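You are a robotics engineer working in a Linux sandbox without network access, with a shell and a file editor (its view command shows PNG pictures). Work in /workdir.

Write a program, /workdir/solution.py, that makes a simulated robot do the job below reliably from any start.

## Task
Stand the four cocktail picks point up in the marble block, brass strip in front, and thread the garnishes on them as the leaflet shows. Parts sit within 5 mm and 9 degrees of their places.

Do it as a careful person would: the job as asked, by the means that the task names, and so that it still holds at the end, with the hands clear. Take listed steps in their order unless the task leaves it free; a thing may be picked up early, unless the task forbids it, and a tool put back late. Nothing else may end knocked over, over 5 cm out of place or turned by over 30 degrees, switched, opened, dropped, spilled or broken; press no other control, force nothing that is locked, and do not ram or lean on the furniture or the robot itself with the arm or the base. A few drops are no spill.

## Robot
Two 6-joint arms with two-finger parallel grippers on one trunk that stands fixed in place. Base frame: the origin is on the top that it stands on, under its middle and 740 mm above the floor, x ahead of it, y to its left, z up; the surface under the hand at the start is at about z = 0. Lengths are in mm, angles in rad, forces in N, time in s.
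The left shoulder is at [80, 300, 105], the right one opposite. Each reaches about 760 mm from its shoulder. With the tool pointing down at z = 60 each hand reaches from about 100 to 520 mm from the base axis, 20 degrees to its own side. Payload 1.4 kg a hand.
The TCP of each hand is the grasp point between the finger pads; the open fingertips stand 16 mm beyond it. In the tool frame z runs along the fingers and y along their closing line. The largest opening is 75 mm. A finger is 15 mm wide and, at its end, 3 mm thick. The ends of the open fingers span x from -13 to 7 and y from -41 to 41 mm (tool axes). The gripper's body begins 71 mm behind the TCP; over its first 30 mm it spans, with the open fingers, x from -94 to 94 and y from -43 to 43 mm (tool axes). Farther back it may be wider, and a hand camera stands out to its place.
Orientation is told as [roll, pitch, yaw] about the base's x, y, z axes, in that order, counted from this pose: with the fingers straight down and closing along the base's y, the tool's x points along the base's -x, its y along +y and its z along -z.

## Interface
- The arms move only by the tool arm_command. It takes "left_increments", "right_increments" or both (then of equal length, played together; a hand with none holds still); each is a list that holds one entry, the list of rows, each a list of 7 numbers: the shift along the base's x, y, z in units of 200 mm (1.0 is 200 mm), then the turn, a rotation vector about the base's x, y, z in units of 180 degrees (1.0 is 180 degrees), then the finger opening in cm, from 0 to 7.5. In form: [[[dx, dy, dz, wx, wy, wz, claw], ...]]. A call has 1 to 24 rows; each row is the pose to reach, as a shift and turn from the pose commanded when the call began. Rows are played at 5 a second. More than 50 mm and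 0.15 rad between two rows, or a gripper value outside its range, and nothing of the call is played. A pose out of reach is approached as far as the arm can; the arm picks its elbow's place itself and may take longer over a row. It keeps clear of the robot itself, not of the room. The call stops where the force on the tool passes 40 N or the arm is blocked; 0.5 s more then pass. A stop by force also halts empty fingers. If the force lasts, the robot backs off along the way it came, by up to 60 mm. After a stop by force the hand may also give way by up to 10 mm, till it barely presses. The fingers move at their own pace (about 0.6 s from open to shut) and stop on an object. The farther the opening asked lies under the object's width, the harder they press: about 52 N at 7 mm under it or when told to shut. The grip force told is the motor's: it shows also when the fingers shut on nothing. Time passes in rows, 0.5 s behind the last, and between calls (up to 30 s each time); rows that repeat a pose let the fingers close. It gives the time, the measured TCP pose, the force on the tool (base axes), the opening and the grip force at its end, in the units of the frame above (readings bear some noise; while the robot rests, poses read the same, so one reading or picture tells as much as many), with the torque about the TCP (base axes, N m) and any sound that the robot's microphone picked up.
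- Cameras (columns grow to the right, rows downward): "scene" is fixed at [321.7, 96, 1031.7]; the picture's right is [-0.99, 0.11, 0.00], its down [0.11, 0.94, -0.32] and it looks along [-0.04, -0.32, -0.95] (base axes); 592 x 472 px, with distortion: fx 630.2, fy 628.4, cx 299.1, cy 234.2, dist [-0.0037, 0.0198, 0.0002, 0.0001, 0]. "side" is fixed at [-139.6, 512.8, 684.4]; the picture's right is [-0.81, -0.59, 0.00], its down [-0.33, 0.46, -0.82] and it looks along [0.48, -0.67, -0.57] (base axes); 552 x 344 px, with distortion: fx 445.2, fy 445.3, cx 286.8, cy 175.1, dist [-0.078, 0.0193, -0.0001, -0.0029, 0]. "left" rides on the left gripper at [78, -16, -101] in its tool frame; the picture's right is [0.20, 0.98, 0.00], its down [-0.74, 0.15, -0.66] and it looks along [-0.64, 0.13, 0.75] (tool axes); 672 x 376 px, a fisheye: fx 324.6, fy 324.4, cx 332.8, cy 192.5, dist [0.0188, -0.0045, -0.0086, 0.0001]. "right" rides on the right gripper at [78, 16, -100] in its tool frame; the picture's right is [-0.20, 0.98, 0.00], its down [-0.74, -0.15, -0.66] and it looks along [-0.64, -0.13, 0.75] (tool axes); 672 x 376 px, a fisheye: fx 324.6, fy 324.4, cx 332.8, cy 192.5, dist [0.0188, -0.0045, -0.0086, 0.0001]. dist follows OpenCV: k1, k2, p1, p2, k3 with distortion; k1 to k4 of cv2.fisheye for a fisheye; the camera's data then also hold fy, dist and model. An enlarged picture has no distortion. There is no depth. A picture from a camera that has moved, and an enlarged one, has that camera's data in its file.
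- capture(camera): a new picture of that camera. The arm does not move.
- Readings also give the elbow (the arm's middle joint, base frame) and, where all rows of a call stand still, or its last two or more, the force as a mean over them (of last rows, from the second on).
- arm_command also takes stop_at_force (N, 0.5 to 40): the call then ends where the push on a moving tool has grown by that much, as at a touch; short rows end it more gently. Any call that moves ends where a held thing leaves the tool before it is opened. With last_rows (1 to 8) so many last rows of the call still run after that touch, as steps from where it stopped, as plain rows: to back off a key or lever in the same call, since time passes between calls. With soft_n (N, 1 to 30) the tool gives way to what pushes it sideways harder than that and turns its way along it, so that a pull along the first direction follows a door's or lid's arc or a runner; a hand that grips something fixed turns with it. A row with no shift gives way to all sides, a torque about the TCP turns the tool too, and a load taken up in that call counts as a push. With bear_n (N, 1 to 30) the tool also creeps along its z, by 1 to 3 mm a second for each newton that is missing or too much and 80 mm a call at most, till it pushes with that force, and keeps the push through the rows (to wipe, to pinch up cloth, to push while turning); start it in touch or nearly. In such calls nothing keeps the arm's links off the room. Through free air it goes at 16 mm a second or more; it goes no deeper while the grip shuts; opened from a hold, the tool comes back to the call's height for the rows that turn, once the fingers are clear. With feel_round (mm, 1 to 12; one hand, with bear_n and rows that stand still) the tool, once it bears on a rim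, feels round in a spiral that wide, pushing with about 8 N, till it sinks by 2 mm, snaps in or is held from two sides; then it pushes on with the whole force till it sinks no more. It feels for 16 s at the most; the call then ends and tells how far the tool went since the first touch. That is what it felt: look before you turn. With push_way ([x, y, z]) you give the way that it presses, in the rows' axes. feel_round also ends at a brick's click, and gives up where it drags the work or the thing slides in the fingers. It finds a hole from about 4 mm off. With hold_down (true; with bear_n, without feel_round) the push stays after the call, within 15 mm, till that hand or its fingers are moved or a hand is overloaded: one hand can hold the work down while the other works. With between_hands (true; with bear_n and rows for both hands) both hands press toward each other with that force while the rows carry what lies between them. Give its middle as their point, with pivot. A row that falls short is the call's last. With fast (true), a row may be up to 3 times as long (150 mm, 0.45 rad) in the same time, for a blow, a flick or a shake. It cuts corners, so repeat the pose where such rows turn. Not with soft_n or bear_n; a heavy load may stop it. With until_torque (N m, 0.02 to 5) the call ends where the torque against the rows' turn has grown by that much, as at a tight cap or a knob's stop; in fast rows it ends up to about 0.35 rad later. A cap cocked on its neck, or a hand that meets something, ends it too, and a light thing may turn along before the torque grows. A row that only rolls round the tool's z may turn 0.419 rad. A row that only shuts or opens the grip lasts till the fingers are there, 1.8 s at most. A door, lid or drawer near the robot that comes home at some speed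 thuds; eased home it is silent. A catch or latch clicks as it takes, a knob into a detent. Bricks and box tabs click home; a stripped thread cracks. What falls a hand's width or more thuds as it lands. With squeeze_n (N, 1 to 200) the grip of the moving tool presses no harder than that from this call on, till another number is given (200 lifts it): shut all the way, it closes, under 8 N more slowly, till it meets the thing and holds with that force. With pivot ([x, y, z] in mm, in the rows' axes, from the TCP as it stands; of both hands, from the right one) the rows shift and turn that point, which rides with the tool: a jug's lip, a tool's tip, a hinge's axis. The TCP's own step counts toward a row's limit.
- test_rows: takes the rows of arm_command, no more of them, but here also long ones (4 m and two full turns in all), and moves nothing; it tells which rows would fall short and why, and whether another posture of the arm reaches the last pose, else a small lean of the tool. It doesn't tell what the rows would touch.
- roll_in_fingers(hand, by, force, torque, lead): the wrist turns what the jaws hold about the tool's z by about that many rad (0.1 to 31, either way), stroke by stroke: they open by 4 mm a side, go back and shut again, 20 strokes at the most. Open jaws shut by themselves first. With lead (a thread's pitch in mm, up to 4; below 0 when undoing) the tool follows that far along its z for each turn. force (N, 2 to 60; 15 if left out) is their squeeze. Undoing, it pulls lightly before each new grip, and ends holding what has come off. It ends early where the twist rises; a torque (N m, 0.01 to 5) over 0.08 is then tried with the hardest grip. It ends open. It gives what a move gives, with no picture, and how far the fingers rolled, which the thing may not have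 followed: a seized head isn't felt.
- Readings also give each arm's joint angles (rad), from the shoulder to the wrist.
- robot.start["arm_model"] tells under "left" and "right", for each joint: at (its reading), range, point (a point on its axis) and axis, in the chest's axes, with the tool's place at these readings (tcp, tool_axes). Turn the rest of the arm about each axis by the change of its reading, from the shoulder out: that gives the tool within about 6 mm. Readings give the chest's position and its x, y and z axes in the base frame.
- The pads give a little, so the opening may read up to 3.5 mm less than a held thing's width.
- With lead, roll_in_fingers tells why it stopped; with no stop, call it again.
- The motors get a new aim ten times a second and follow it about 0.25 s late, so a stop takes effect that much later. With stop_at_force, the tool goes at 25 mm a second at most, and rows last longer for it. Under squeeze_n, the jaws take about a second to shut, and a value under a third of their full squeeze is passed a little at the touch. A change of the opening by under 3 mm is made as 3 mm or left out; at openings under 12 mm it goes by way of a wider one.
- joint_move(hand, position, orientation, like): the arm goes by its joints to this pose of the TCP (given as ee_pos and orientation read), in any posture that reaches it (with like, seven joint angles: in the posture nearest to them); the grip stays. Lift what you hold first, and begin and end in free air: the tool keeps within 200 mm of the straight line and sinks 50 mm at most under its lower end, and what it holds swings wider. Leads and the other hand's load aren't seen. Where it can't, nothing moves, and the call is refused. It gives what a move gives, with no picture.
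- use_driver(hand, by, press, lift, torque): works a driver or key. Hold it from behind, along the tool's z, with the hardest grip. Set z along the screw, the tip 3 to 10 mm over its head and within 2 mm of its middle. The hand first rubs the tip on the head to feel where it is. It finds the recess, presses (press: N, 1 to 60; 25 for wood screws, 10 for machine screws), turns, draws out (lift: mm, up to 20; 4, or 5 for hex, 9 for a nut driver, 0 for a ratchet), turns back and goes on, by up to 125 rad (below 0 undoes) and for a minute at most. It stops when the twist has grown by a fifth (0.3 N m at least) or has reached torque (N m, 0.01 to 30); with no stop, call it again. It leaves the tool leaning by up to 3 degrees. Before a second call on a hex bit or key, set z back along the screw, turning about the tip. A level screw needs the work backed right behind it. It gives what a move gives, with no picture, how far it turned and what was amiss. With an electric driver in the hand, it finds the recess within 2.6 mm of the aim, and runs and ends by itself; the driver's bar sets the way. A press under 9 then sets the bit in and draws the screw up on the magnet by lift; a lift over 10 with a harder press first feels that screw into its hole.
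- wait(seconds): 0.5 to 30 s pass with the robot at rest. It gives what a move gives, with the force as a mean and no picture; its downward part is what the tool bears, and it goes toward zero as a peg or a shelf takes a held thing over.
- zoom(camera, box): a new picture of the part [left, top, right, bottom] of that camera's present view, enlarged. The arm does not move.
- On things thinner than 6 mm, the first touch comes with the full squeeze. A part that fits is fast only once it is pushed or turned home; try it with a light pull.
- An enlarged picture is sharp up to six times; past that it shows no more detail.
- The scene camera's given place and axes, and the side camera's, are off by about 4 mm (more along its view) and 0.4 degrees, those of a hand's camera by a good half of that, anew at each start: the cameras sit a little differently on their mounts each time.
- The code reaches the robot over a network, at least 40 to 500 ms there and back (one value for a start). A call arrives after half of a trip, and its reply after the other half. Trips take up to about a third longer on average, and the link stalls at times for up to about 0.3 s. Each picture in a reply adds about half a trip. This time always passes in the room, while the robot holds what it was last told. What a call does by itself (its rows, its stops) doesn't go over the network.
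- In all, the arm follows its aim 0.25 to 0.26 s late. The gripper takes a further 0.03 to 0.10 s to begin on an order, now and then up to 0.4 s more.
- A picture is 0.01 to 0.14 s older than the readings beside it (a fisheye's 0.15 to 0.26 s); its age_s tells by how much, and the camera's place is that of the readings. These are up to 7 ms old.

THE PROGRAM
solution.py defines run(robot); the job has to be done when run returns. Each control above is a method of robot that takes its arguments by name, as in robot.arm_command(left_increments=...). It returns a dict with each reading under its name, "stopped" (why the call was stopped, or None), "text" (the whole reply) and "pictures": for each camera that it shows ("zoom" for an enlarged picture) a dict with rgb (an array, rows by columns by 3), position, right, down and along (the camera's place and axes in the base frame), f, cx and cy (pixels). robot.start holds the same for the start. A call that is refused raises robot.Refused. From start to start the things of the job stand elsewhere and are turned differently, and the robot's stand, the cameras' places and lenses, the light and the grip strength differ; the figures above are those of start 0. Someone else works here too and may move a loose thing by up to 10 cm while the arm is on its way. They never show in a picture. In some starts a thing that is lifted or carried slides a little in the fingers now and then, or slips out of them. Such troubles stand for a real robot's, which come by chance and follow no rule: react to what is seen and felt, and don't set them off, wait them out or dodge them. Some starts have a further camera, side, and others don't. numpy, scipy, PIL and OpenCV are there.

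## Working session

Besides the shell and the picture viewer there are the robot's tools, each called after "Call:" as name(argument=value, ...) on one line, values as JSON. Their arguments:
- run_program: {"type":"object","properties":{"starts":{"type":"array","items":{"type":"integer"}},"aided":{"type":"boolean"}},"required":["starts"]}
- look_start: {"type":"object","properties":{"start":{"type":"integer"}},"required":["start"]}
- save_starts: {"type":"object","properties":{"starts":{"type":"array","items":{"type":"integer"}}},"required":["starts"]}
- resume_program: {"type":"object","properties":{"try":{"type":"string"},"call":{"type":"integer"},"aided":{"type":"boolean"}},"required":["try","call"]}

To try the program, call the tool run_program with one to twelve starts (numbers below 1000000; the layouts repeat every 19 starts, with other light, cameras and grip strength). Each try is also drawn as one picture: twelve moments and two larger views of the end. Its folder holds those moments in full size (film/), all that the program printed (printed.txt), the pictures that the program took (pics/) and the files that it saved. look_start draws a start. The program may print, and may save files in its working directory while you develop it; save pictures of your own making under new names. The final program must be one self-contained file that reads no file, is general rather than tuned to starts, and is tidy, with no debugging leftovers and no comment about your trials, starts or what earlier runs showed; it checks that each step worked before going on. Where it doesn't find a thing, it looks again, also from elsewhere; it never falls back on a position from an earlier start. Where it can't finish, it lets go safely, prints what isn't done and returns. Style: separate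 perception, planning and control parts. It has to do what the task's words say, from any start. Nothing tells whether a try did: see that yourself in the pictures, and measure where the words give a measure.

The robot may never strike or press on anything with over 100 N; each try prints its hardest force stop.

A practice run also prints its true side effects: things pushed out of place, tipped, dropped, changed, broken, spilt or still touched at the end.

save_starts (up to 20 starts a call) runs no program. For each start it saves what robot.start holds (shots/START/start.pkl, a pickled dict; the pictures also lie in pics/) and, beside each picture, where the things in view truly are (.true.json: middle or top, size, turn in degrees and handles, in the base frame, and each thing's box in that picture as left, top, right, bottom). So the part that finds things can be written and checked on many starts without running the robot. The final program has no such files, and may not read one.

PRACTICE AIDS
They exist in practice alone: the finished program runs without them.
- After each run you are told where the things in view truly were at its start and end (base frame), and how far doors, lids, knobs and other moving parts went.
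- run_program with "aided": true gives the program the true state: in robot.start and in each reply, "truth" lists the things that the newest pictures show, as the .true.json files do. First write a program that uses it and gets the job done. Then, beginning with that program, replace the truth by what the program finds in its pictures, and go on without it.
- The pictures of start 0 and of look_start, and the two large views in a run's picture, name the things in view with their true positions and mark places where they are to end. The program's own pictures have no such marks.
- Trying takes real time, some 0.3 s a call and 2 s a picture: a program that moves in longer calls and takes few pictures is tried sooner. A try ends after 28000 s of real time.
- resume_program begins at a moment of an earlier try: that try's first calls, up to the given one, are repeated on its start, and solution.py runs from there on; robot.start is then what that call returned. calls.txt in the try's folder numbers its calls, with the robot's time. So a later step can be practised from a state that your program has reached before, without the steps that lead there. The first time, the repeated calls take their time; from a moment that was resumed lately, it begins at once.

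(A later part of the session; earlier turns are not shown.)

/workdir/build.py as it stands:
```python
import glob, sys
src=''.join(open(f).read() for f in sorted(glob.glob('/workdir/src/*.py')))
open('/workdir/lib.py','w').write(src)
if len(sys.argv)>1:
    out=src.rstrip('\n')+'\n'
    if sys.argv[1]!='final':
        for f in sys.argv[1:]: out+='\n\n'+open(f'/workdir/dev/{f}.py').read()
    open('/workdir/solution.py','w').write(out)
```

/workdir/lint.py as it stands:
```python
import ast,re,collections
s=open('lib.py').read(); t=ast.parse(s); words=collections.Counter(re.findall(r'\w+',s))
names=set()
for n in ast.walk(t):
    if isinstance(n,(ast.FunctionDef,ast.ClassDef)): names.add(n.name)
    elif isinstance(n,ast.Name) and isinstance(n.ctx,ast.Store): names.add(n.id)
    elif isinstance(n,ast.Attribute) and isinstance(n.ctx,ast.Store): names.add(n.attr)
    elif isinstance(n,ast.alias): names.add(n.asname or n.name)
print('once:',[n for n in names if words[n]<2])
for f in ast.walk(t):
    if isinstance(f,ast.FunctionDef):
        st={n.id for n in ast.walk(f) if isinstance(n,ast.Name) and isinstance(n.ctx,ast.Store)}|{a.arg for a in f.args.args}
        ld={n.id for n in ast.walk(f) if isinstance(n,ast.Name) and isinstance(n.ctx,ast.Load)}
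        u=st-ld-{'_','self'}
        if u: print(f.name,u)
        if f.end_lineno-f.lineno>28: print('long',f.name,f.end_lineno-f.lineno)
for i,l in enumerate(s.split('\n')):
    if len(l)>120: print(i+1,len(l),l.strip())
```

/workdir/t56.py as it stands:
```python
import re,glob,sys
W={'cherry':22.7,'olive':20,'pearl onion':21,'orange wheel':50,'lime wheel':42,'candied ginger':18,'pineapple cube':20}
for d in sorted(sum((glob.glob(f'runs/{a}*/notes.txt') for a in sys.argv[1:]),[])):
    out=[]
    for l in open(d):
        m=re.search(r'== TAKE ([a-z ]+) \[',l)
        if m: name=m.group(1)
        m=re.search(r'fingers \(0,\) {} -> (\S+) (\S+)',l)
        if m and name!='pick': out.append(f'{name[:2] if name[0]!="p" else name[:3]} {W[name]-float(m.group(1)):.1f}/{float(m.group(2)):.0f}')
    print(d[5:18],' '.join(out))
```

View /workdir/v/leaflets.png

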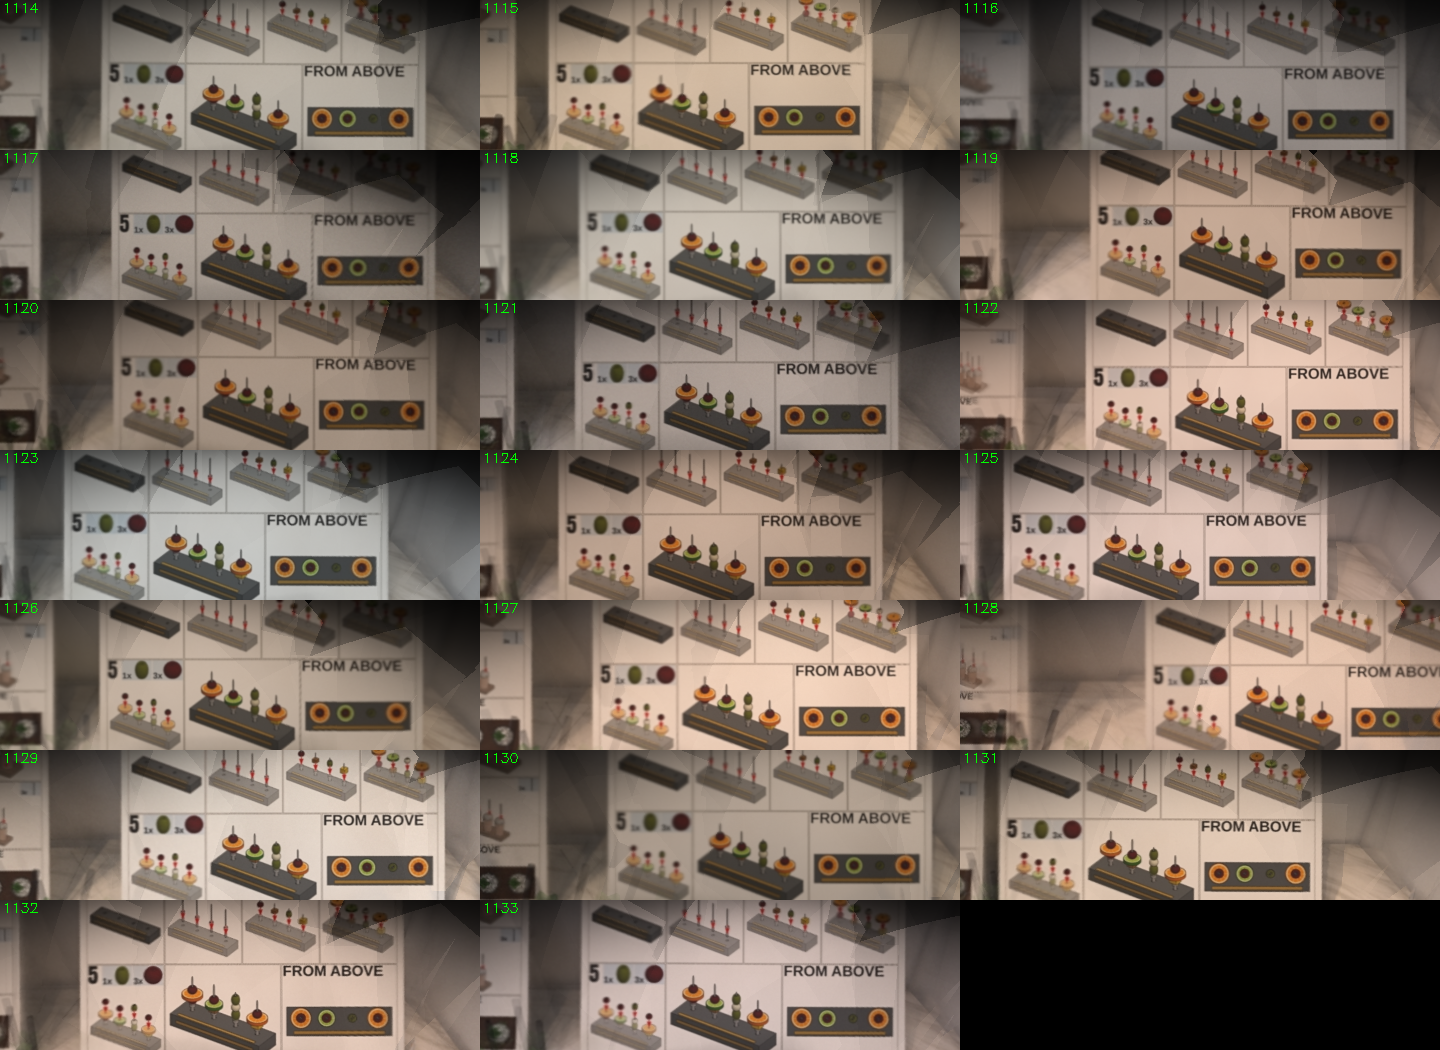

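```bash
cd /workdir && python3 t56.py 030 && python3 build.py final && python3 lint.py && wc -l solution.py && grep -nE "open\(|pickle|import |print\(|truth|start [0-9]|TODO" solution.py && sed -n '/^def finger(side)/,/def adjust/p' solution.py
```

```text
030_start1124 ch 1.8/4 ca 0.3/4 ol 1.1/2 pin 0.4/5 or 2.1/2 li 1.5/2 pea 2.0/4 or 1.5/2 ch 0.9/1 ch 2.0/1 ol 2.0/1 ch 2.0/6
030_start1125 ch 2.1/2 ca 0.1/6 ol 1.6/4 pin 0.6/6 or 2.2/3 li 1.9/3 pea 1.8/6 or 2.2/3 ch 2.1/5 ch 1.5/5 ol 1.5/1 ch 0.9/1
030_start1126 ch 1.9/3 ca 0.0/6 ol 0.8/2 pin 0.8/6 or 2.2/3 li 2.0/2 pea 1.2/4 or 2.0/1 ch 3.7/5 ch 1.7/4 ol 2.0/4 ch 1.9/5
030_start1127 ch 1.0/3 ca 0.2/6 ol 1.5/3 pin 0.4/6 or 2.4/1 li 2.1/2 pea 0.7/6 or 2.4/2 ch 1.4/5 ch 1.7/4 ol 2.2/4 ch 1.4/5
030_start1128 ch 1.6/5 ca 0.1/5 ol 1.7/2 pin 0.3/6 or 2.5/2 li 2.0/3 pea 0.7/5 or 2.3/2 ch 1.8/5 ch 2.5/5 ol 1.5/2 ch 1.6/3
030_start1129 ch 1.0/2 ca 0.2/6 ol 1.5/4 pin 0.8/6 or 2.4/2 li 1.8/2 pea 0.7/6 or 2.1/3 ch 1.7/6 ch 1.7/6 ol 2.2/5 ch 1.4/4
030_start1130 ch 1.8/3 ca 0.1/4 ol 1.7/3 pin 0.5/5 or 2.8/1 li 2.2/2 pea 1.1/5 or 0.9/0 ch 0.9/4 ch 2.3/3 ol 2.1/2 ch 1.7/5
030_start1131 ch 1.3/1 ca 0.2/5 ol 1.3/4 pin 0.3/4 or 1.3/1 li 1.0/2 pea 1.6/5 or 2.0/2 ch 2.1/4 ch 1.8/1 ol 2.0/1 ch 1.8/5
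030_start1132 ch 2.0/3 ca 0.4/5 ol 1.5/5 pin 0.6/5 or 2.4/1 li 1.8/3 pea 1.8/6 or 1.5/2 ch 0.9/2 ch 2.4/2 ol 2.3/2 ch 3.2/6
030_start1133 ch 2.2/1 ca 0.2/6 ol 1.5/6 pin 0.9/6 or 2.1/3 li 1.7/3 pea 1.9/6 or 2.5/3 ch 2.2/5 ch 3.2/5 ol 1.8/2 ch 3.6/5
once: ['run', '__matmul__']
1590 solution.py
10:from collections import namedtuple
11:from itertools import islice, product
13:import cv2
14:import numpy as np
15:from scipy import sparse
16:from scipy.linalg import block_diag
17:from scipy.sparse.csgraph import connected_components
18:from scipy.sparse.linalg import spsolve
19:from scipy.spatial import ConvexHull
20:from scipy.spatial.transform import Rotation
1354:                print(f"Setback: {setback}")
1363:                print(f"While withdrawing: {setback}")
1370:            print(f"The {self.held.shape.name} has left the fingers")
1590:        print(f"Not done: the {shape.name} at seat {seat + 1}")
def finger(side):
    """A finger with its carrier, in the tool's frame when shut."""
    sections = [((-4.5, 4.2), 3, 16), ((-30, 7), 8, -10), ((-62, 7), 19, -40), ((-94, 7), 23, -50), ((-94, 7), 25, -62)]
    corners = [list(product(xs, (0, side * thickness), (z,))) for xs, thickness, z in sections]
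    solids = [Solid(lower + upper) for lower, upper in zip(corners, corners[1:])]
    return Shape("finger", solids + [box((-94, 7), (-side * 40, side * 26), (-71, -61))])


FINGERS = {side: finger(side) for side in (-1, 1)}
FINGER_CORNER = np.array([4.2, 0.0, 16.0])  # the lowest point of the tilted fingers
HAND_BODY = Shape("hand", [box((-94, 8), (-44, 44), (-90, -71)), box((-100, -12), (-32, 32), (-200, -90))])
HAND_CAMERA = Shape("camera", [Solid([(x, y, z) for y in (-1, 35) for x, z in
                                      ((66, -109), (89, -88), (106, -107), (83, -129))]),
                               Solid([(x, y + dy, z + dz) for x, y, z in ((-14, 4, -126), (80, 16, -110))
                                      for dy, dz in product((-6, 6), repeat=2)])])


def hand_things(tool, opening):
    """The fingers and the gripper's body as things."""
    fingers = [Thing(shape, tool @ Pose([0, side * opening / 2, 0])) for side, shape in FINGERS.items()]
    return fingers + [Thing(HAND_BODY, tool)]


# ======================================================================================
# Perception: cameras and the arm's calibration
# ======================================================================================

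FAINT_EDGE = 3.0  # grey levels


def camera_pose(picture):
    axes = np.array([picture["right"], picture["down"], picture["along"]]).T
    return Pose(picture["position"], Rotation.from_matrix(axes).as_matrix())


class View:
    """A picture with its lens and the camera's pose."""

    OPPONENT_COLOURS = np.array([[0.33, 0.34, 0.33], [1, -1, 0], [0.4, 0.4, -0.8]], np.float32)

    def __init__(self, picture, pose=None):
        self.rgb = picture["rgb"]
        self.pose = pose or camera_pose(picture)
        self.size = np.array(self.rgb.shape[1::-1])
        self.focal = np.array([picture["f"], picture.get("fy", picture["f"])])
        self.centre = np.array([picture["cx"], picture["cy"]])
        self.model, self.dist = picture.get("model"), picture.get("dist")
        brightness = self.rgb[::8, ::8].mean(-1)
        self.white = 1 + np.median(self.rgb[::8, ::8][brightness >= np.median(brightness)], axis=0)
        self.screens = []  # the things that may stand in the way of the view
        self._slopes = {}

    @property
    def tones(self):
        return cv2.transform(self.rgb.astype(np.float32), self.OPPONENT_COLOURS)

    def features(self):
        """The rays to the picture's distinct spots, and how each spot looks."""
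        sift = cv2.SIFT_create(1500, contrastThreshold=0.015, enable_precise_upscale=True)
        spots, looks = sift.detectAndCompute(cv2.cvtColor(self.rgb, cv2.COLOR_RGB2GRAY), None)
        if not spots:
            return np.zeros((0, 3)), np.zeros((0, 128))
        return self.rays(np.array([spot.pt for spot in spots])), np.sqrt(looks / looks.sum(1, keepdims=True))

    def _distort(self, x):
        r2 = np.minimum((x * x).sum(-1, keepdims=True), 100) + 1e-12
        if self.model == "fisheye":
            angle = np.arctan(np.sqrt(r2))
            return x * angle / np.sqrt(r2) * np.polyval([*self.dist[::-1], 1], angle ** 2)
        if self.dist is None:
            return x
        k1, k2, p1, p2, k3 = self.dist
        r2, p = np.minimum(r2, 2), np.array([p2, p1])
        return x * (np.polyval([k3, k2, k1, 1], r2) + 2 * (x @ p)[..., None]) + r2 * p

    def lens(self, local):
        """The pixels of points given in the camera's frame."""
        return self._distort(local[..., :2] / np.maximum(local[..., 2:], 1e-3)) * self.focal + self.centre

    def project(self, points):
        return self.lens(self.pose.inward(points))

    def rays(self, pixels):
        """Unit directions in the camera's frame."""
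        wanted = (pixels - self.centre) / self.focal
        x = wanted.copy()
        for _ in range(40):
            x *= (length(wanted) / (length(self._distort(x)) + 1e-12))[..., None]
        return unit(np.concatenate([x, np.ones_like(x[..., :1])], -1))

    def shows(self, points, margin=0.7, others=()):
        """Which points lie in the picture and behind nothing."""
        pixels = self.project(points)
        shown = ((pixels > 3) & (pixels < self.size - 4)).all(-1) & (unit(points - self.pose.p) @ self.pose.axis > 0.52)
        for thing in (*self.screens, *others):
            shown[shown] = ~thing.shape.hides(thing.pose.inward(points[shown]), thing.pose.inward(self.pose.p), margin)
        return shown

    def slopes(self, blur):
        """The slope field at about this blur."""
        blur = max(0.8, round(2 * blur) / 2)
        if blur not in self._slopes:
            self._slopes[blur] = slope_field(self.tones, blur)
        return self._slopes[blur]

    def scale(self, point):
        """Pixels per mm at a point."""
        across = unit(np.cross(point - self.pose.p, self.pose.R[:, 1]))
        return length(self.project(point + across) - self.project(point))


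def sample(image, pixels):
    """The image's values at a two-dimensional array of pixels."""
    return cv2.remap(image, pixels.astype(np.float32), None, cv2.INTER_LINEAR, borderMode=cv2.BORDER_REPLICATE)


def slope_field(tones, blur):
    """The squared slope of the tones: its size, and its direction as a vector at twice the angle."""
    smooth = cv2.GaussianBlur(tones, (0, 0), blur)
    x, y = (cv2.Scharr(smooth, -1, *order, scale=np.hypot(blur, 1) / 32) for order in ((1, 0), (0, 1)))
    total = np.ones((1, 3), np.float32)
    return np.dstack([cv2.transform(part, total) for part in (x * x + y * y, x * x - y * y, 2 * x * y)])


def doubled(directions):
    """Unit vectors at twice the angle of the normals to these directions."""
    x, y = np.moveaxis(unit(directions[..., :2]), -1, 0)
    return np.stack([y * y - x * x, -2 * x * y], -1)


def edge_strength(slopes):
    """Slopes scaled so that any distinct edge counts as one, whatever its contrast."""
    return slopes[..., 1:] / (slopes[..., :1] + FAINT_EDGE ** 2)


class Calibration:
    """How the true joints and the hand camera's mount differ from what is read.

    Each joint has an offset, a gain error, a sag under the hand's weight and some play.
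    They are found by a bundle adjustment over features that several hand pictures show.
    """

    PLAY = 0.0027  # the motor's way across half of a joint's play
    SPREAD = np.r_[[0.002, 0.03, 0.03, 0.04, 0.04, 0.08], [0.005] * 6, [0.02] * 6,
                   [0.003, 0.0003, 0.0003, 0.0003, 0.0015, 0.001], [2.5] * 3, [0.005] * 3]
    JITTER = np.array([0.0012, 0.0004, 0.0005, 0.0006, 0.0008, 0.0006])  # left over at any one posture
    PIXEL_NOISE = 0.001  # rad

    def __init__(self, kinematics, mount):
        self.kinematics, self.nominal_mount = kinematics, mount
        self.errors = np.zeros(len(self.SPREAD))
        self.shots, self.matches = [], []
        self.landmarks, self.landmark_of = np.zeros((0, 3)), {}  # the places of the features that fit well

    def _causes(self, q, play):
        """What each of a joint's four errors is multiplied by."""
        tool, pivots, axes = self.kinematics.chain(q)
        weight = (tool @ Pose([-44, 0, -130])).p[..., None, :]
        lever = (axes * np.cross(UP, weight - pivots)).sum(-1) / 400
        return np.stack([np.ones_like(q), q - self.kinematics.home, lever, play + 0 * q], -2)

    def _deviation(self, q, play):
        return (self._causes(q, play) * self.errors[:24].reshape(4, 6)).sum(-2)

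    def joints(self, motors, play=0.0):
        return motors + self._deviation(motors, play)

    def motors(self, joints):
        return joints - self._deviation(joints - self._deviation(joints, 0.0), 0.0)

    @property
    def mount(self):
        """The camera's pose in the tool's frame."""
        return Pose(self.nominal_mount.p + self.errors[24:27], turn(self.errors[27:]) @ self.nominal_mount.R)

    def _matches(self, rays, looks):
        """Pairs of one of these features and one in the pictures so far that look alike."""
        pairs = [np.zeros((0, 2), int)]
        for shot in self.shots:
            unlike = 1 - looks @ shot["looks"].T
            best, second = np.partition(unlike, 1, axis=1)[:, :2].T
            partner = unlike.argmin(1)
            mutual = unlike.argmin(0)[partner] == np.arange(len(rays))
            on_hand = length(rays - shot["rays"][partner]) < 0.01
            good = np.flatnonzero((best < 0.55 * second) & mutual & ~on_hand)
            pairs.append(np.c_[good, shot["first"] + partner[good]])
        return np.vstack(pairs)

    def add(self, view):
        """Takes in a hand picture and matches its features with those of the earlier ones."""
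        rays, looks = view.features()
        if len(rays) > 20:
            first = sum(len(shot["rays"]) for shot in self.shots)
            self.matches.append(self._matches(rays, looks) + [first, 0])
            self.shots.append(dict(rays=rays, looks=looks, first=first, motors=view.motors, play=view.play))

    def resect(self, view):
        """The pose of any camera, by the landmarks that its picture shows; None if these are too few."""
        rays, looks = view.features()
        if len(rays) <= 20:
            return None
        pairs = {(mine, self.landmark_of[theirs]) for mine, theirs in self._matches(rays, looks)
                 if theirs in self.landmark_of}
        if len(pairs) < 15:
            return None
        mine, landmarks = np.array(sorted(pairs)).T
        found, rotation, shift, agreeing = cv2.solvePnPRansac(
            self.landmarks[landmarks], rays[mine, :2] / rays[mine, 2:], np.eye(3), None,
            iterationsCount=500, reprojectionError=0.006, confidence=0.9999)
        return Pose(shift[:, 0], turn(rotation[:, 0])).inverse() if found and len(agreeing) >= 15 else None

    def adjust(self):
```

Call:
run_program(starts=[47011,183422,260933,391844,455755,578266,634177,729088,846399,990210])

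```text
start 47011: the program ran to its end; ended at 869 s after 643 calls; force stops 0; side effects: gp olive22 broken; picture: runs/031_start47011/film.png
truly, at the start (base frame, mm): marble pick block middle [460.0, -225.0, 17.0], turned -89.0 degrees; steel cocktail pick middle [288.0, -426.0, 64.0], turned -93.0 degrees; red cherry middle [276.0, -289.0, 14.0], turned -88.0 degrees; orange wheel middle [334.0, -335.0, 8.0], turned -88.0 degrees; red cherry middle [273.0, -179.0, 14.0], turned -88.0 degrees; steel cocktail pick middle [333.0, -429.0, 64.0], turned -93.0 degrees; candied ginger middle [270.0, -346.0, 11.0], turned -88.0 degrees; lime wheel middle [217.0, -236.0, 8.0], turned -88.0 degrees; red cherry middle [220.0, -347.0, 14.0], turned -88.0 degrees; steel cocktail pick middle [378.0, -431.0, 64.0], turned -93.0 degrees; green olive middle [214.0, -124.0, 16.0], turned -88.0 degrees; pearl onion middle [280.0, -234.0, 13.0], turned -88.0 degrees; green olive middle [337.0, -262.0, 16.0], turned -88.0 degrees; steel cocktail pick middle [423.0, -433.0, 64.0], turned -93.0 degrees; pineapple cube middle [264.0, -122.0, 13.0], turned -88.0 degrees; orange wheel middle [329.0, -130.0, 8.0], turned -88.0 degrees
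truly, at the end (base frame, mm): marble pick block middle [460.0, -225.0, 17.0], turned -89.0 degrees; steel cocktail pick middle [468.0, -317.0, 68.0], turned -77.0 degrees; red cherry middle [466.0, -194.0, 84.0], turned -66.0 degrees; orange wheel middle [469.0, -317.0, 75.0], turned -82.0 degrees; red cherry middle [466.0, -131.0, 90.0], turned -118.0 degrees; steel cocktail pick middle [467.0, -255.0, 68.0], turned -84.0 degrees; candied ginger middle [467.0, -194.0, 60.0], turned 1.0 degrees; lime wheel middle [466.0, -193.0, 70.0], turned -28.0 degrees; red cherry middle [468.0, -317.0, 89.0], turned -61.0 degrees; steel cocktail pick middle [467.0, -193.0, 68.0], turned -84.0 degrees; green olive middle [468.0, -256.0, 106.0], turned -148.0 degrees; pearl onion middle [466.0, -256.0, 86.0], turned -112.0 degrees; green olive middle [467.0, -255.0, 65.0], turned -105.0 degrees; steel cocktail pick middle [465.0, -132.0, 68.0], turned -77.0 degrees; pineapple cube middle [469.0, -316.0, 62.0], turned -89.0 degrees; orange wheel middle [465.0, -133.0, 76.0], turned -126.0 degrees
Setback: the fingers did not close on the olive

start 183422: the program ran to its end; ended at 970 s after 700 calls; force stops 0; side effects: none; picture: runs/031_start183422/film.png
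truly, at the start (base frame, mm): marble pick block middle [468.0, -241.0, 17.0], turned -90.0 degrees; steel cocktail pick middle [339.0, -509.0, 64.0], turned -76.0 degrees; red cherry middle [269.0, -296.0, 14.0], turned -93.0 degrees; orange wheel middle [323.0, -347.0, 8.0], turned -93.0 degrees; red cherry middle [275.0, -186.0, 14.0], turned -93.0 degrees; steel cocktail pick middle [383.0, -498.0, 64.0], turned -76.0 degrees; candied ginger middle [258.0, -353.0, 11.0], turned -93.0 degrees; lime wheel middle [214.0, -238.0, 8.0], turned -93.0 degrees; red cherry middle [208.0, -350.0, 14.0], turned -93.0 degrees; steel cocktail pick middle [426.0, -487.0, 64.0], turned -76.0 degrees; green olive middle [221.0, -126.0, 16.0], turned -93.0 degrees; pearl onion middle [277.0, -242.0, 13.0], turned -93.0 degrees; green olive middle [333.0, -275.0, 16.0], turned -93.0 degrees; steel cocktail pick middle [470.0, -475.0, 64.0], turned -76.0 degrees; pineapple cube middle [271.0, -129.0, 13.0], turned -93.0 degrees; orange wheel middle [335.0, -142.0, 8.0], turned -93.0 degrees
truly, at the end (base frame, mm): marble pick block middle [468.0, -241.0, 17.0], turned -90.0 degrees; steel cocktail pick middle [476.0, -334.0, 68.0], turned -60.0 degrees; red cherry middle [269.0, -296.0, 14.0], turned -93.0 degrees; orange wheel middle [323.0, -347.0, 8.0], turned -93.0 degrees; red cherry middle [275.0, -186.0, 14.0], turned -93.0 degrees; steel cocktail pick middle [475.0, -273.0, 68.0], turned -23.0 degrees; candied ginger middle [258.0, -353.0, 11.0], turned -93.0 degrees; lime wheel middle [214.0, -238.0, 8.0], turned -93.0 degrees; red cherry middle [208.0, -350.0, 14.0], turned -93.0 degrees; steel cocktail pick middle [475.0, -210.0, 68.0], turned -30.0 degrees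; green olive middle [221.0, -126.0, 16.0], turned -93.0 degrees; pearl onion middle [277.0, -242.0, 13.0], turned -93.0 degrees; green olive middle [333.0, -275.0, 16.0], turned -93.0 degrees; steel cocktail pick middle [478.0, -146.0, 68.0], turned -79.0 degrees; pineapple cube middle [271.0, -129.0, 13.0], turned -93.0 degrees; orange wheel middle [335.0, -142.0, 8.0], turned -93.0 degrees
Setback: the arm was stopped on its way
The cherry has left the fingers
Setback: the cherry did not go in
Setback: the cherry did not go in
Setback: the cherry did not go in
Setback: the cherry did not go in
Setback: the cherry did not go in
Not done: the cherry at seat 1
Not done: the candied ginger at seat 2
Not done: the olive at seat 3
Not done: the pineapple cube at seat 4
Not done: the orange wheel at seat 1
Not done: the lime wheel at seat 2
Not done: the pearl onion at seat 3
Not done: the orange wheel at seat 4
Not done: the cherry at seat 1
Not done: the cherry at seat 2
Not done: the olive at seat 3
Not done: the cherry at seat 4

start 260933: the program ran to its end; ended at 957 s after 561 calls; force stops 0; side effects: none; picture: runs/031_start260933/film.png
truly, at the start (base frame, mm): marble pick block middle [406.0, -72.0, 17.0], turned -97.0 degrees; steel cocktail pick middle [238.0, -346.0, 64.0], turned -87.0 degrees; red cherry middle [231.0, -126.0, 14.0], turned -93.0 degrees; orange wheel middle [285.0, -177.0, 8.0], turned -93.0 degrees; red cherry middle [238.0, -16.0, 14.0], turned -93.0 degrees; steel cocktail pick middle [283.0, -344.0, 64.0], turned -87.0 degrees; candied ginger middle [220.0, -182.0, 11.0], turned -93.0 degrees; lime wheel middle [177.0, -67.0, 8.0], turned -93.0 degrees; red cherry middle [170.0, -179.0, 14.0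], turned -93.0 degrees; steel cocktail pick middle [328.0, -341.0, 64.0], turned -87.0 degrees; green olive middle [183.0, 45.0, 16.0], turned -93.0 degrees; pearl onion middle [240.0, -71.0, 13.0], turned -93.0 degrees; green olive middle [295.0, -104.0, 16.0], turned -93.0 degrees; steel cocktail pick middle [373.0, -339.0, 64.0], turned -87.0 degrees; pineapple cube middle [233.0, 42.0, 13.0], turned -93.0 degrees; orange wheel middle [298.0, 29.0, 8.0], turned -93.0 degrees
truly, at the end (base frame, mm): marble pick block middle [406.0, -72.0, 17.0], turned -97.0 degrees; steel cocktail pick middle [402.0, -166.0, 68.0], turned -58.0 degrees; red cherry middle [419.0, -42.0, 84.0], turned -137.0 degrees; orange wheel middle [404.0, -166.0, 75.0], turned -131.0 degrees; red cherry middle [426.0, 19.0, 90.0], turned -138.0 degrees; steel cocktail pick middle [410.0, -104.0, 68.0], turned -86.0 degrees; candied ginger middle [418.0, -43.0, 60.0], turned 173.0 degrees; lime wheel middle [419.0, -42.0, 70.0], turned -101.0 degrees; red cherry middle [402.0, -166.0, 89.0], turned 147.0 degrees; steel cocktail pick middle [418.0, -43.0, 68.0], turned -79.0 degrees; green olive middle [410.0, -105.0, 65.0], turned -175.0 degrees; pearl onion middle [411.0, -104.0, 86.0], turned -145.0 degrees; green olive middle [411.0, -104.0, 106.0], turned -131.0 degrees; steel cocktail pick middle [425.0, 18.0, 68.0], turned -64.0 degrees; pineapple cube middle [402.0, -165.0, 62.0], turned 173.0 degrees; orange wheel middle [427.0, 19.0, 76.0], turned -135.0 degrees
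Setback: the lime wheel is not seen where it should be

start 391844: the program ran to its end; ended at 999 s after 519 calls; force stops 0; side effects: none; picture: runs/031_start391844/film.png
truly, at the start (base frame, mm): marble pick block middle [390.0, -59.0, 17.0], turned -93.0 degrees; steel cocktail pick middle [172.0, -319.0, 64.0], turned -91.0 degrees; red cherry middle [199.0, -115.0, 14.0], turned -91.0 degrees; orange wheel middle [254.0, -164.0, 8.0], turned -91.0 degrees; red cherry middle [201.0, -5.0, 14.0], turned -91.0 degrees; steel cocktail pick middle [217.0, -320.0, 64.0], turned -91.0 degrees; candied ginger middle [189.0, -172.0, 11.0], turned -91.0 degrees; lime wheel middle [142.0, -58.0, 8.0], turned -91.0 degrees; red cherry middle [139.0, -170.0, 14.0], turned -91.0 degrees; steel cocktail pick middle [262.0, -320.0, 64.0], turned -91.0 degrees; green olive middle [145.0, 54.0, 16.0], turned -91.0 degrees; pearl onion middle [205.0, -60.0, 13.0], turned -91.0 degrees; green olive middle [261.0, -91.0, 16.0], turned -91.0 degrees; steel cocktail pick middle [307.0, -321.0, 64.0], turned -91.0 degrees; pineapple cube middle [195.0, 52.0, 13.0], turned -91.0 degrees; orange wheel middle [259.0, 42.0, 8.0], turned -91.0 degrees
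truly, at the end (base frame, mm): marble pick block middle [390.0, -59.0, 17.0], turned -93.0 degrees; steel cocktail pick middle [392.0, -153.0, 68.0], turned -56.0 degrees; red cherry middle [398.0, -29.0, 84.0], turned -169.0 degrees; orange wheel middle [392.0, -152.0, 75.0], turned -117.0 degrees; red cherry middle [403.0, 32.0, 90.0], turned -152.0 degrees; steel cocktail pick middle [396.0, -91.0, 68.0], turned -56.0 degrees; candied ginger middle [400.0, -30.0, 60.0], turned 177.0 degrees; lime wheel middle [400.0, -29.0, 70.0], turned -79.0 degrees; red cherry middle [394.0, -153.0, 89.0], turned 122.0 degrees; steel cocktail pick middle [399.0, -29.0, 68.0], turned -74.0 degrees; green olive middle [395.0, -92.0, 65.0], turned -170.0 degrees; pearl onion middle [396.0, -92.0, 86.0], turned -155.0 degrees; green olive middle [396.0, -92.0, 106.0], turned -139.0 degrees; steel cocktail pick middle [402.0, 33.0, 68.0], turned -71.0 degrees; pineapple cube middle [392.0, -153.0, 62.0], turned 176.0 degrees; orange wheel middle [402.0, 32.0, 76.0], turned -132.0 degrees

start 455755: the program ran to its end; ended at 958 s after 632 calls; force stops 0; side effects: none; picture: runs/031_start455755/film.png
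truly, at the start (base frame, mm): marble pick block middle [452.0, -173.0, 17.0], turned -85.0 degrees; steel cocktail pick middle [277.0, -367.0, 64.0], turned -91.0 degrees; red cherry middle [270.0, -174.0, 14.0], turned -86.0 degrees; orange wheel middle [330.0, -218.0, 8.0], turned -86.0 degrees; red cherry middle [261.0, -65.0, 14.0], turned -86.0 degrees; steel cocktail pick middle [322.0, -368.0, 64.0], turned -91.0 degrees; candied ginger middle [266.0, -232.0, 11.0], turned -86.0 degrees; lime wheel middle [207.0, -124.0, 8.0], turned -86.0 degrees; red cherry middle [216.0, -236.0, 14.0], turned -86.0 degrees; steel cocktail pick middle [367.0, -369.0, 64.0], turned -91.0 degrees; green olive middle [199.0, -12.0, 16.0], turned -86.0 degrees; pearl onion middle [270.0, -119.0, 13.0], turned -86.0 degrees; green olive middle [329.0, -144.0, 16.0], turned -86.0 degrees; steel cocktail pick middle [412.0, -370.0, 64.0], turned -91.0 degrees; pineapple cube middle [249.0, -8.0, 13.0], turned -86.0 degrees; orange wheel middle [314.0, -12.0, 8.0], turned -86.0 degrees
truly, at the end (base frame, mm): marble pick block middle [452.0, -173.0, 17.0], turned -85.0 degrees; steel cocktail pick middle [467.0, -265.0, 68.0], turned -86.0 degrees; red cherry middle [457.0, -141.0, 84.0], turned -111.0 degrees; orange wheel middle [467.0, -265.0, 75.0], turned -111.0 degrees; red cherry middle [451.0, -81.0, 90.0], turned -132.0 degrees; steel cocktail pick middle [462.0, -203.0, 68.0], turned -87.0 degrees; candied ginger middle [458.0, -142.0, 60.0], turned -86.0 degrees; lime wheel middle [457.0, -141.0, 70.0], turned -68.0 degrees; red cherry middle [466.0, -265.0, 89.0], turned -87.0 degrees; steel cocktail pick middle [458.0, -141.0, 68.0], turned -88.0 degrees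; green olive middle [463.0, -203.0, 65.0], turned -163.0 degrees; pearl onion middle [461.0, -202.0, 86.0], turned -132.0 degrees; green olive middle [461.0, -203.0, 106.0], turned -118.0 degrees; steel cocktail pick middle [452.0, -80.0, 68.0], turned -79.0 degrees; pineapple cube middle [467.0, -265.0, 62.0], turned -175.0 degrees; orange wheel middle [452.0, -81.0, 76.0], turned -118.0 degrees
Setback: the arm was stopped on its way up
The lime wheel has left the fingers
Setback: the pearl onion is not seen where it should be

start 578266: the program ran to its end; ended at 728 s after 506 calls; force stops 0; side effects: none; picture: runs/031_start578266/film.png
truly, at the start (base frame, mm): marble pick block middle [403.0, -61.0, 17.0], turned -83.0 degrees; steel cocktail pick middle [243.0, -268.0, 64.0], turned -101.0 degrees; red cherry middle [213.0, -118.0, 14.0], turned -86.0 degrees; orange wheel middle [273.0, -162.0, 8.0], turned -86.0 degrees; red cherry middle [205.0, -9.0, 14.0], turned -86.0 degrees; steel cocktail pick middle [287.0, -276.0, 64.0], turned -101.0 degrees; candied ginger middle [209.0, -176.0, 11.0], turned -86.0 degrees; lime wheel middle [151.0, -68.0, 8.0], turned -86.0 degrees; red cherry middle [159.0, -179.0, 14.0], turned -86.0 degrees; steel cocktail pick middle [331.0, -285.0, 64.0], turned -101.0 degrees; green olive middle [143.0, 44.0, 16.0], turned -86.0 degrees; pearl onion middle [214.0, -63.0, 13.0], turned -86.0 degrees; green olive middle [273.0, -89.0, 16.0], turned -86.0 degrees; steel cocktail pick middle [375.0, -293.0, 64.0], turned -101.0 degrees; pineapple cube middle [193.0, 48.0, 13.0], turned -86.0 degrees; orange wheel middle [258.0, 43.0, 8.0], turned -86.0 degrees
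truly, at the end (base frame, mm): marble pick block middle [403.0, -61.0, 17.0], turned -83.0 degrees; steel cocktail pick middle [422.0, -153.0, 68.0], turned -95.0 degrees; red cherry middle [406.0, -31.0, 84.0], turned -132.0 degrees; orange wheel middle [421.0, -153.0, 75.0], turned -134.0 degrees; red cherry middle [400.0, 32.0, 90.0], turned -147.0 degrees; steel cocktail pick middle [414.0, -91.0, 68.0], turned -102.0 degrees; candied ginger middle [406.0, -31.0, 60.0], turned -174.0 degrees; lime wheel middle [406.0, -30.0, 70.0], turned -64.0 degrees; red cherry middle [421.0, -153.0, 89.0], turned 161.0 degrees; steel cocktail pick middle [407.0, -30.0, 68.0], turned -102.0 degrees; green olive middle [414.0, -92.0, 65.0], turned -163.0 degrees; pearl onion middle [413.0, -92.0, 86.0], turned -147.0 degrees; green olive middle [414.0, -92.0, 106.0], turned -132.0 degrees; steel cocktail pick middle [400.0, 32.0, 68.0], turned -86.0 degrees; pineapple cube middle [422.0, -154.0, 62.0], turned -174.0 degrees; orange wheel middle [399.0, 31.0, 76.0], turned -117.0 degrees

start 634177: the program ran to its end; ended at 737 s after 536 calls; force stops 0; side effects: none; picture: runs/031_start634177/film.png
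truly, at the start (base frame, mm): marble pick block middle [467.0, -102.0, 17.0], turned -91.0 degrees; steel cocktail pick middle [318.0, -425.0, 64.0], turned -74.0 degrees; red cherry middle [310.0, -184.0, 14.0], turned -85.0 degrees; orange wheel middle [371.0, -227.0, 8.0], turned -85.0 degrees; red cherry middle [301.0, -75.0, 14.0], turned -85.0 degrees; steel cocktail pick middle [362.0, -412.0, 64.0], turned -74.0 degrees; candied ginger middle [307.0, -242.0, 11.0], turned -85.0 degrees; lime wheel middle [248.0, -134.0, 8.0], turned -85.0 degrees; red cherry middle [257.0, -246.0, 14.0], turned -85.0 degrees; steel cocktail pick middle [405.0, -400.0, 64.0], turned -74.0 degrees; green olive middle [238.0, -23.0, 16.0], turned -85.0 degrees; pearl onion middle [310.0, -129.0, 13.0], turned -85.0 degrees; green olive middle [370.0, -154.0, 16.0], turned -85.0 degrees; steel cocktail pick middle [448.0, -387.0, 64.0], turned -74.0 degrees; pineapple cube middle [288.0, -18.0, 13.0], turned -85.0 degrees; orange wheel middle [354.0, -22.0, 8.0], turned -85.0 degrees
truly, at the end (base frame, mm): marble pick block middle [467.0, -102.0, 17.0], turned -91.0 degrees; steel cocktail pick middle [474.0, -195.0, 68.0], turned -53.0 degrees; red cherry middle [474.0, -72.0, 84.0], turned -101.0 degrees; orange wheel middle [473.0, -194.0, 75.0], turned -116.0 degrees; red cherry middle [471.0, -7.0, 89.0], turned -117.0 degrees; steel cocktail pick middle [474.0, -132.0, 68.0], turned -75.0 degrees; candied ginger middle [474.0, -71.0, 60.0], turned -89.0 degrees; lime wheel middle [475.0, -72.0, 70.0], turned -56.0 degrees; red cherry middle [472.0, -195.0, 89.0], turned -77.0 degrees; steel cocktail pick middle [476.0, -71.0, 68.0], turned -67.0 degrees; green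 olive middle [473.0, -133.0, 106.0], turned -147.0 degrees; pearl onion middle [474.0, -132.0, 86.0], turned -124.0 degrees; green olive middle [474.0, -133.0, 65.0], turned -109.0 degrees; steel cocktail pick middle [474.0, -8.0, 68.0], turned -65.0 degrees; pineapple cube middle [473.0, -194.0, 62.0], turned 179.0 degrees; orange wheel middle [472.0, -8.0, 76.0], turned -128.0 degrees

start 729088: the program ran to its end; ended at 735 s after 515 calls; force stops 0; side effects: none; picture: runs/031_start729088/film.png
truly, at the start (base frame, mm): marble pick block middle [403.0, -61.0, 17.0], turned -83.0 degrees; steel cocktail pick middle [243.0, -268.0, 64.0], turned -101.0 degrees; red cherry middle [213.0, -118.0, 14.0], turned -86.0 degrees; orange wheel middle [273.0, -162.0, 8.0], turned -86.0 degrees; red cherry middle [205.0, -9.0, 14.0], turned -86.0 degrees; steel cocktail pick middle [287.0, -276.0, 64.0], turned -101.0 degrees; candied ginger middle [209.0, -176.0, 11.0], turned -86.0 degrees; lime wheel middle [151.0, -68.0, 8.0], turned -86.0 degrees; red cherry middle [159.0, -179.0, 14.0], turned -86.0 degrees; steel cocktail pick middle [331.0, -285.0, 64.0], turned -101.0 degrees; green olive middle [143.0, 44.0, 16.0], turned -86.0 degrees; pearl onion middle [214.0, -63.0, 13.0], turned -86.0 degrees; green olive middle [273.0, -89.0, 16.0], turned -86.0 degrees; steel cocktail pick middle [375.0, -293.0, 64.0], turned -101.0 degrees; pineapple cube middle [193.0, 48.0, 13.0], turned -86.0 degrees; orange wheel middle [258.0, 43.0, 8.0], turned -86.0 degrees
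truly, at the end (base frame, mm): marble pick block middle [403.0, -61.0, 17.0], turned -83.0 degrees; steel cocktail pick middle [422.0, -152.0, 68.0], turned -94.0 degrees; red cherry middle [406.0, -30.0, 84.0], turned -132.0 degrees; orange wheel middle [422.0, -152.0, 75.0], turned -136.0 degrees; red cherry middle [399.0, 32.0, 90.0], turned -147.0 degrees; steel cocktail pick middle [415.0, -91.0, 68.0], turned -102.0 degrees; candied ginger middle [406.0, -30.0, 60.0], turned -174.0 degrees; lime wheel middle [406.0, -30.0, 70.0], turned -49.0 degrees; red cherry middle [421.0, -153.0, 89.0], turned 154.0 degrees; steel cocktail pick middle [407.0, -29.0, 68.0], turned -102.0 degrees; green olive middle [413.0, -92.0, 65.0], turned -155.0 degrees; pearl onion middle [414.0, -93.0, 86.0], turned -147.0 degrees; green olive middle [413.0, -92.0, 106.0], turned -132.0 degrees; steel cocktail pick middle [400.0, 32.0, 68.0], turned -88.0 degrees; pineapple cube middle [422.0, -152.0, 62.0], turned -173.0 degrees; orange wheel middle [399.0, 31.0, 76.0], turned -127.0 degrees

start 846399: the program ran to its end; ended at 737 s after 520 calls; force stops 0; side effects: none; picture: runs/031_start846399/film.png
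truly, at the start (base frame, mm): marble pick block middle [406.0, -72.0, 17.0], turned -97.0 degrees; steel cocktail pick middle [238.0, -346.0, 64.0], turned -87.0 degrees; red cherry middle [231.0, -126.0, 14.0], turned -93.0 degrees; orange wheel middle [285.0, -177.0, 8.0], turned -93.0 degrees; red cherry middle [238.0, -16.0, 14.0], turned -93.0 degrees; steel cocktail pick middle [283.0, -344.0, 64.0], turned -87.0 degrees; candied ginger middle [220.0, -182.0, 11.0], turned -93.0 degrees; lime wheel middle [177.0, -67.0, 8.0], turned -93.0 degrees; red cherry middle [170.0, -179.0, 14.0], turned -93.0 degrees; steel cocktail pick middle [328.0, -341.0, 64.0], turned -87.0 degrees; green olive middle [183.0, 45.0, 16.0], turned -93.0 degrees; pearl onion middle [240.0, -71.0, 13.0], turned -93.0 degrees; green olive middle [295.0, -104.0, 16.0], turned -93.0 degrees; steel cocktail pick middle [373.0, -339.0, 64.0], turned -87.0 degrees; pineapple cube middle [233.0, 42.0, 13.0], turned -93.0 degrees; orange wheel middle [298.0, 29.0, 8.0], turned -93.0 degrees
truly, at the end (base frame, mm): marble pick block middle [406.0, -72.0, 17.0], turned -97.0 degrees; steel cocktail pick middle [402.0, -166.0, 68.0], turned -58.0 degrees; red cherry middle [417.0, -43.0, 84.0], turned -137.0 degrees; orange wheel middle [403.0, -165.0, 75.0], turned -138.0 degrees; red cherry middle [425.0, 18.0, 90.0], turned -138.0 degrees; steel cocktail pick middle [410.0, -105.0, 68.0], turned -86.0 degrees; candied ginger middle [417.0, -44.0, 60.0], turned 172.0 degrees; lime wheel middle [417.0, -44.0, 70.0], turned -70.0 degrees; red cherry middle [401.0, -165.0, 89.0], turned 147.0 degrees; steel cocktail pick middle [417.0, -43.0, 68.0], turned -78.0 degrees; green olive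 middle [409.0, -105.0, 65.0], turned -161.0 degrees; pearl onion middle [409.0, -105.0, 86.0], turned -153.0 degrees; green olive middle [409.0, -105.0, 106.0], turned -139.0 degrees; steel cocktail pick middle [425.0, 18.0, 68.0], turned -64.0 degrees; pineapple cube middle [402.0, -166.0, 62.0], turned 173.0 degrees; orange wheel middle [425.0, 19.0, 76.0], turned -135.0 degrees

start 990210: the program ran to its end; ended at 1540 s after 809 calls; force stops 0; side effects: none; picture: runs/031_start990210/film.png
truly, at the start (base frame, mm): marble pick block middle [406.0, -72.0, 17.0], turned -97.0 degrees; steel cocktail pick middle [238.0, -346.0, 64.0], turned -87.0 degrees; red cherry middle [231.0, -126.0, 14.0], turned -93.0 degrees; orange wheel middle [285.0, -177.0, 8.0], turned -93.0 degrees; red cherry middle [238.0, -16.0, 14.0], turned -93.0 degrees; steel cocktail pick middle [283.0, -344.0, 64.0], turned -87.0 degrees; candied ginger middle [220.0, -182.0, 11.0], turned -93.0 degrees; lime wheel middle [177.0, -67.0, 8.0], turned -93.0 degrees; red cherry middle [170.0, -179.0, 14.0], turned -93.0 degrees; steel cocktail pick middle [328.0, -341.0, 64.0], turned -87.0 degrees; green olive middle [183.0, 45.0, 16.0], turned -93.0 degrees; pearl onion middle [240.0, -71.0, 13.0], turned -93.0 degrees; green olive middle [295.0, -104.0, 16.0], turned -93.0 degrees; steel cocktail pick middle [373.0, -339.0, 64.0], turned -87.0 degrees; pineapple cube middle [233.0, 42.0, 13.0], turned -93.0 degrees; orange wheel middle [298.0, 29.0, 8.0], turned -93.0 degrees
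truly, at the end (base frame, mm): marble pick block middle [406.0, -72.0, 17.0], turned -97.0 degrees; steel cocktail pick middle [402.0, -166.0, 68.0], turned -58.0 degrees; red cherry middle [418.0, -43.0, 84.0], turned -138.0 degrees; orange wheel middle [402.0, -165.0, 75.0], turned -126.0 degrees; red cherry middle [424.0, 18.0, 90.0], turned -138.0 degrees; steel cocktail pick middle [410.0, -104.0, 68.0], turned -86.0 degrees; candied ginger middle [418.0, -43.0, 60.0], turned 173.0 degrees; lime wheel middle [418.0, -43.0, 70.0], turned -62.0 degrees; red cherry middle [170.0, -179.0, 14.0], turned -93.0 degrees; steel cocktail pick middle [418.0, -43.0, 68.0], turned -79.0 degrees; green olive middle [410.0, -105.0, 65.0], turned -176.0 degrees; pearl onion middle [412.0, -105.0, 86.0], turned -155.0 degrees; green olive middle [396.0, -117.0, 43.0], turned -138.0 degrees; steel cocktail pick middle [425.0, 18.0, 68.0], turned -64.0 degrees; pineapple cube middle [402.0, -165.0, 62.0], turned 173.0 degrees; orange wheel middle [425.0, 18.0, 76.0], turned -130.0 degrees
The lime wheel has left the fingers
Setback: the part is no longer in the fingers
Setback: the arm was stopped on its way up
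The orange wheel has left the fingers
Setback: the arm was stopped on its way
The olive has left the fingers
Setback: no olive is seen that can be gripped
Setback: no olive is seen that can be gripped
Setback: no olive is seen that can be gripped
Setback: no olive is seen that can be gripped
Setback: no olive is seen that can be gripped
Not done: the olive at seat 3
Not done: the cherry at seat 4
```

```bash
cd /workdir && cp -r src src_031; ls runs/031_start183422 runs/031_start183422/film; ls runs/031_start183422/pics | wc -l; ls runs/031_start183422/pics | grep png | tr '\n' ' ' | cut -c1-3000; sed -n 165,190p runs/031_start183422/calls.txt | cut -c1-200
```

```text
runs/031_start183422:
calls.txt
film
film.png
pics
printed.txt
solution.py

runs/031_start183422/film:
00_0s.png
01_39s.png
02_94s.png
03_134s.png
04_171s.png
05_241s.png
06_304s.png
07_434s.png
08_537s.png
09_737s.png
10_868s.png
11_970s.png
600
000_left.png 000_right.png 000_scene.png 000_side.png 003_right.png 006_right.png 008_right.png 010_right.png 013_right.png 017_right.png 019_right.png 022_right.png 024_right.png 027_right.png 029_right.png 032_right.png 034_right.png 037_right.png 039_right.png 041_right.png 044_right.png 046_right.png 050_left.png 051_zoom.png 055_zoom.png 058_zoom.png 068_zoom.png 069_zoom.png 073_zoom.png 074_zoom.png 081_zoom.png 082_zoom.png 087_zoom.png 092_zoom.png 094_zoom.png 106_zoom.png 107_zoom.png 113_zoom.png 114_zoom.png 124_zoom.png 125_zoom.png 129_zoom.png 134_zoom.png 136_zoom.png 146_zoom.png 147_zoom.png 153_zoom.png 154_zoom.png 156_zoom.png 157_zoom.png 161_zoom.png 162_zoom.png 165_zoom.png 166_zoom.png 169_zoom.png 170_zoom.png 174_zoom.png 179_zoom.png 181_zoom.png 194_zoom.png 195_zoom.png 200_zoom.png 201_zoom.png 208_zoom.png 209_zoom.png 213_zoom.png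 214_zoom.png 221_zoom.png 222_zoom.png 224_zoom.png 225_zoom.png 229_zoom.png 234_zoom.png 236_zoom.png 249_right.png 251_right.png 253_right.png 255_right.png 258_right.png 261_right.png 263_right.png 265_right.png 267_right.png 270_right.png 272_right.png 274_right.png 276_right.png 278_right.png 280_right.png 282_right.png 285_right.png 287_right.png 290_left.png 291_zoom.png 294_zoom.png 296_zoom.png 304_zoom.png 305_zoom.png 308_zoom.png 309_zoom.png 312_zoom.png 313_zoom.png 316_zoom.png 317_zoom.png 320_zoom.png 321_zoom.png 326_zoom.png 327_zoom.png 330_zoom.png 331_zoom.png 341_zoom.png 342_zoom.png 344_zoom.png 345_zoom.png 347_zoom.png 348_zoom.png 351_zoom.png 352_zoom.png 354_zoom.png 355_zoom.png 357_zoom.png 358_zoom.png 362_right.png 364_right.png 366_right.png 368_right.png 370_right.png 373_right.png 375_right.png 377_right.png 380_right.png 382_right.png 384_right.png 386_right.png 388_right.png 390_right.png 392_right.png 394_right.png 396_right.png 399_right.png 403_left.png 404_zoom.png 406_zoom.png 407_zoom.png 409_zoom.png 410_zoom.png 412_zoom.png 413_zoom.png 416_zoom.png 417_zoom.png 420_zoom.png 421_zoom.png 423_zoom.png 424_zoom.png 427_zoom.png 428_zoom.png 432_zoom.png 433_zoom.png 435_zoom.png 436_zoom.png 439_zoom.png 440_zoom.png 449_zoom.png 450_zoom.png 452_zoom.png 453_zoom.png 456_right.png 458_right.png 460_right.png 462_right.png 464_right.png 468_right.png 470_right.png 472_right.png 474_right.png 476_right.png 478_right.png 480_right.png 482_right.png 484_right.png 486_right.png 488_right.png 491_right.png 493_right.png 496_left.png 497_zoom.png 500_zoom.png 501_zoom.png 505_zoom.png 506_zoom.png 508_zoom.png 509_zoom.png 512_zoom.png 513_zoom.png 515_zoom.png 516_zoom.png 518_zoom.png 519_zoom.png 522_zoom.png 523_zoom.png 525_zoom.png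 526_zoom.png 528_zoom.png 529_zoom.png 532_zoom.png 533_zoom.png 541_zoom.png 542_zoom.png 544_zoom.png 545_zoom.png 549_right.png 551_right.png 553_right.png 555_right.png 557_right.png 560_right.png 562_right.png 564_right.png 566_right.png 568_right.png 570_right.png 573_right.png 575_right.png 577_right.png 
165 245.2 s arm_command
166 248.1 s arm_command
167 252.4 s arm_command
168 252.4 s zoom
169 252.6 s zoom
170 254.1 s arm_command
171 255.1 s arm_command
172 256.0 s arm_command
173 256.1 s zoom
174 256.2 s zoom
175 257.5 s arm_command
176 258.4 s arm_command
177 259.4 s arm_command
178 260.4 s arm_command
179 261.4 s arm_command
180 263.3 s arm_command
181 263.4 s zoom
182 263.5 s zoom
183 266.9 s arm_command
184 269.7 s arm_command
185 269.8 s zoom
186 269.9 s zoom
187 271.4 s arm_command
188 272.4 s arm_command
189 273.3 s arm_command
190 274.3 s arm_command
```

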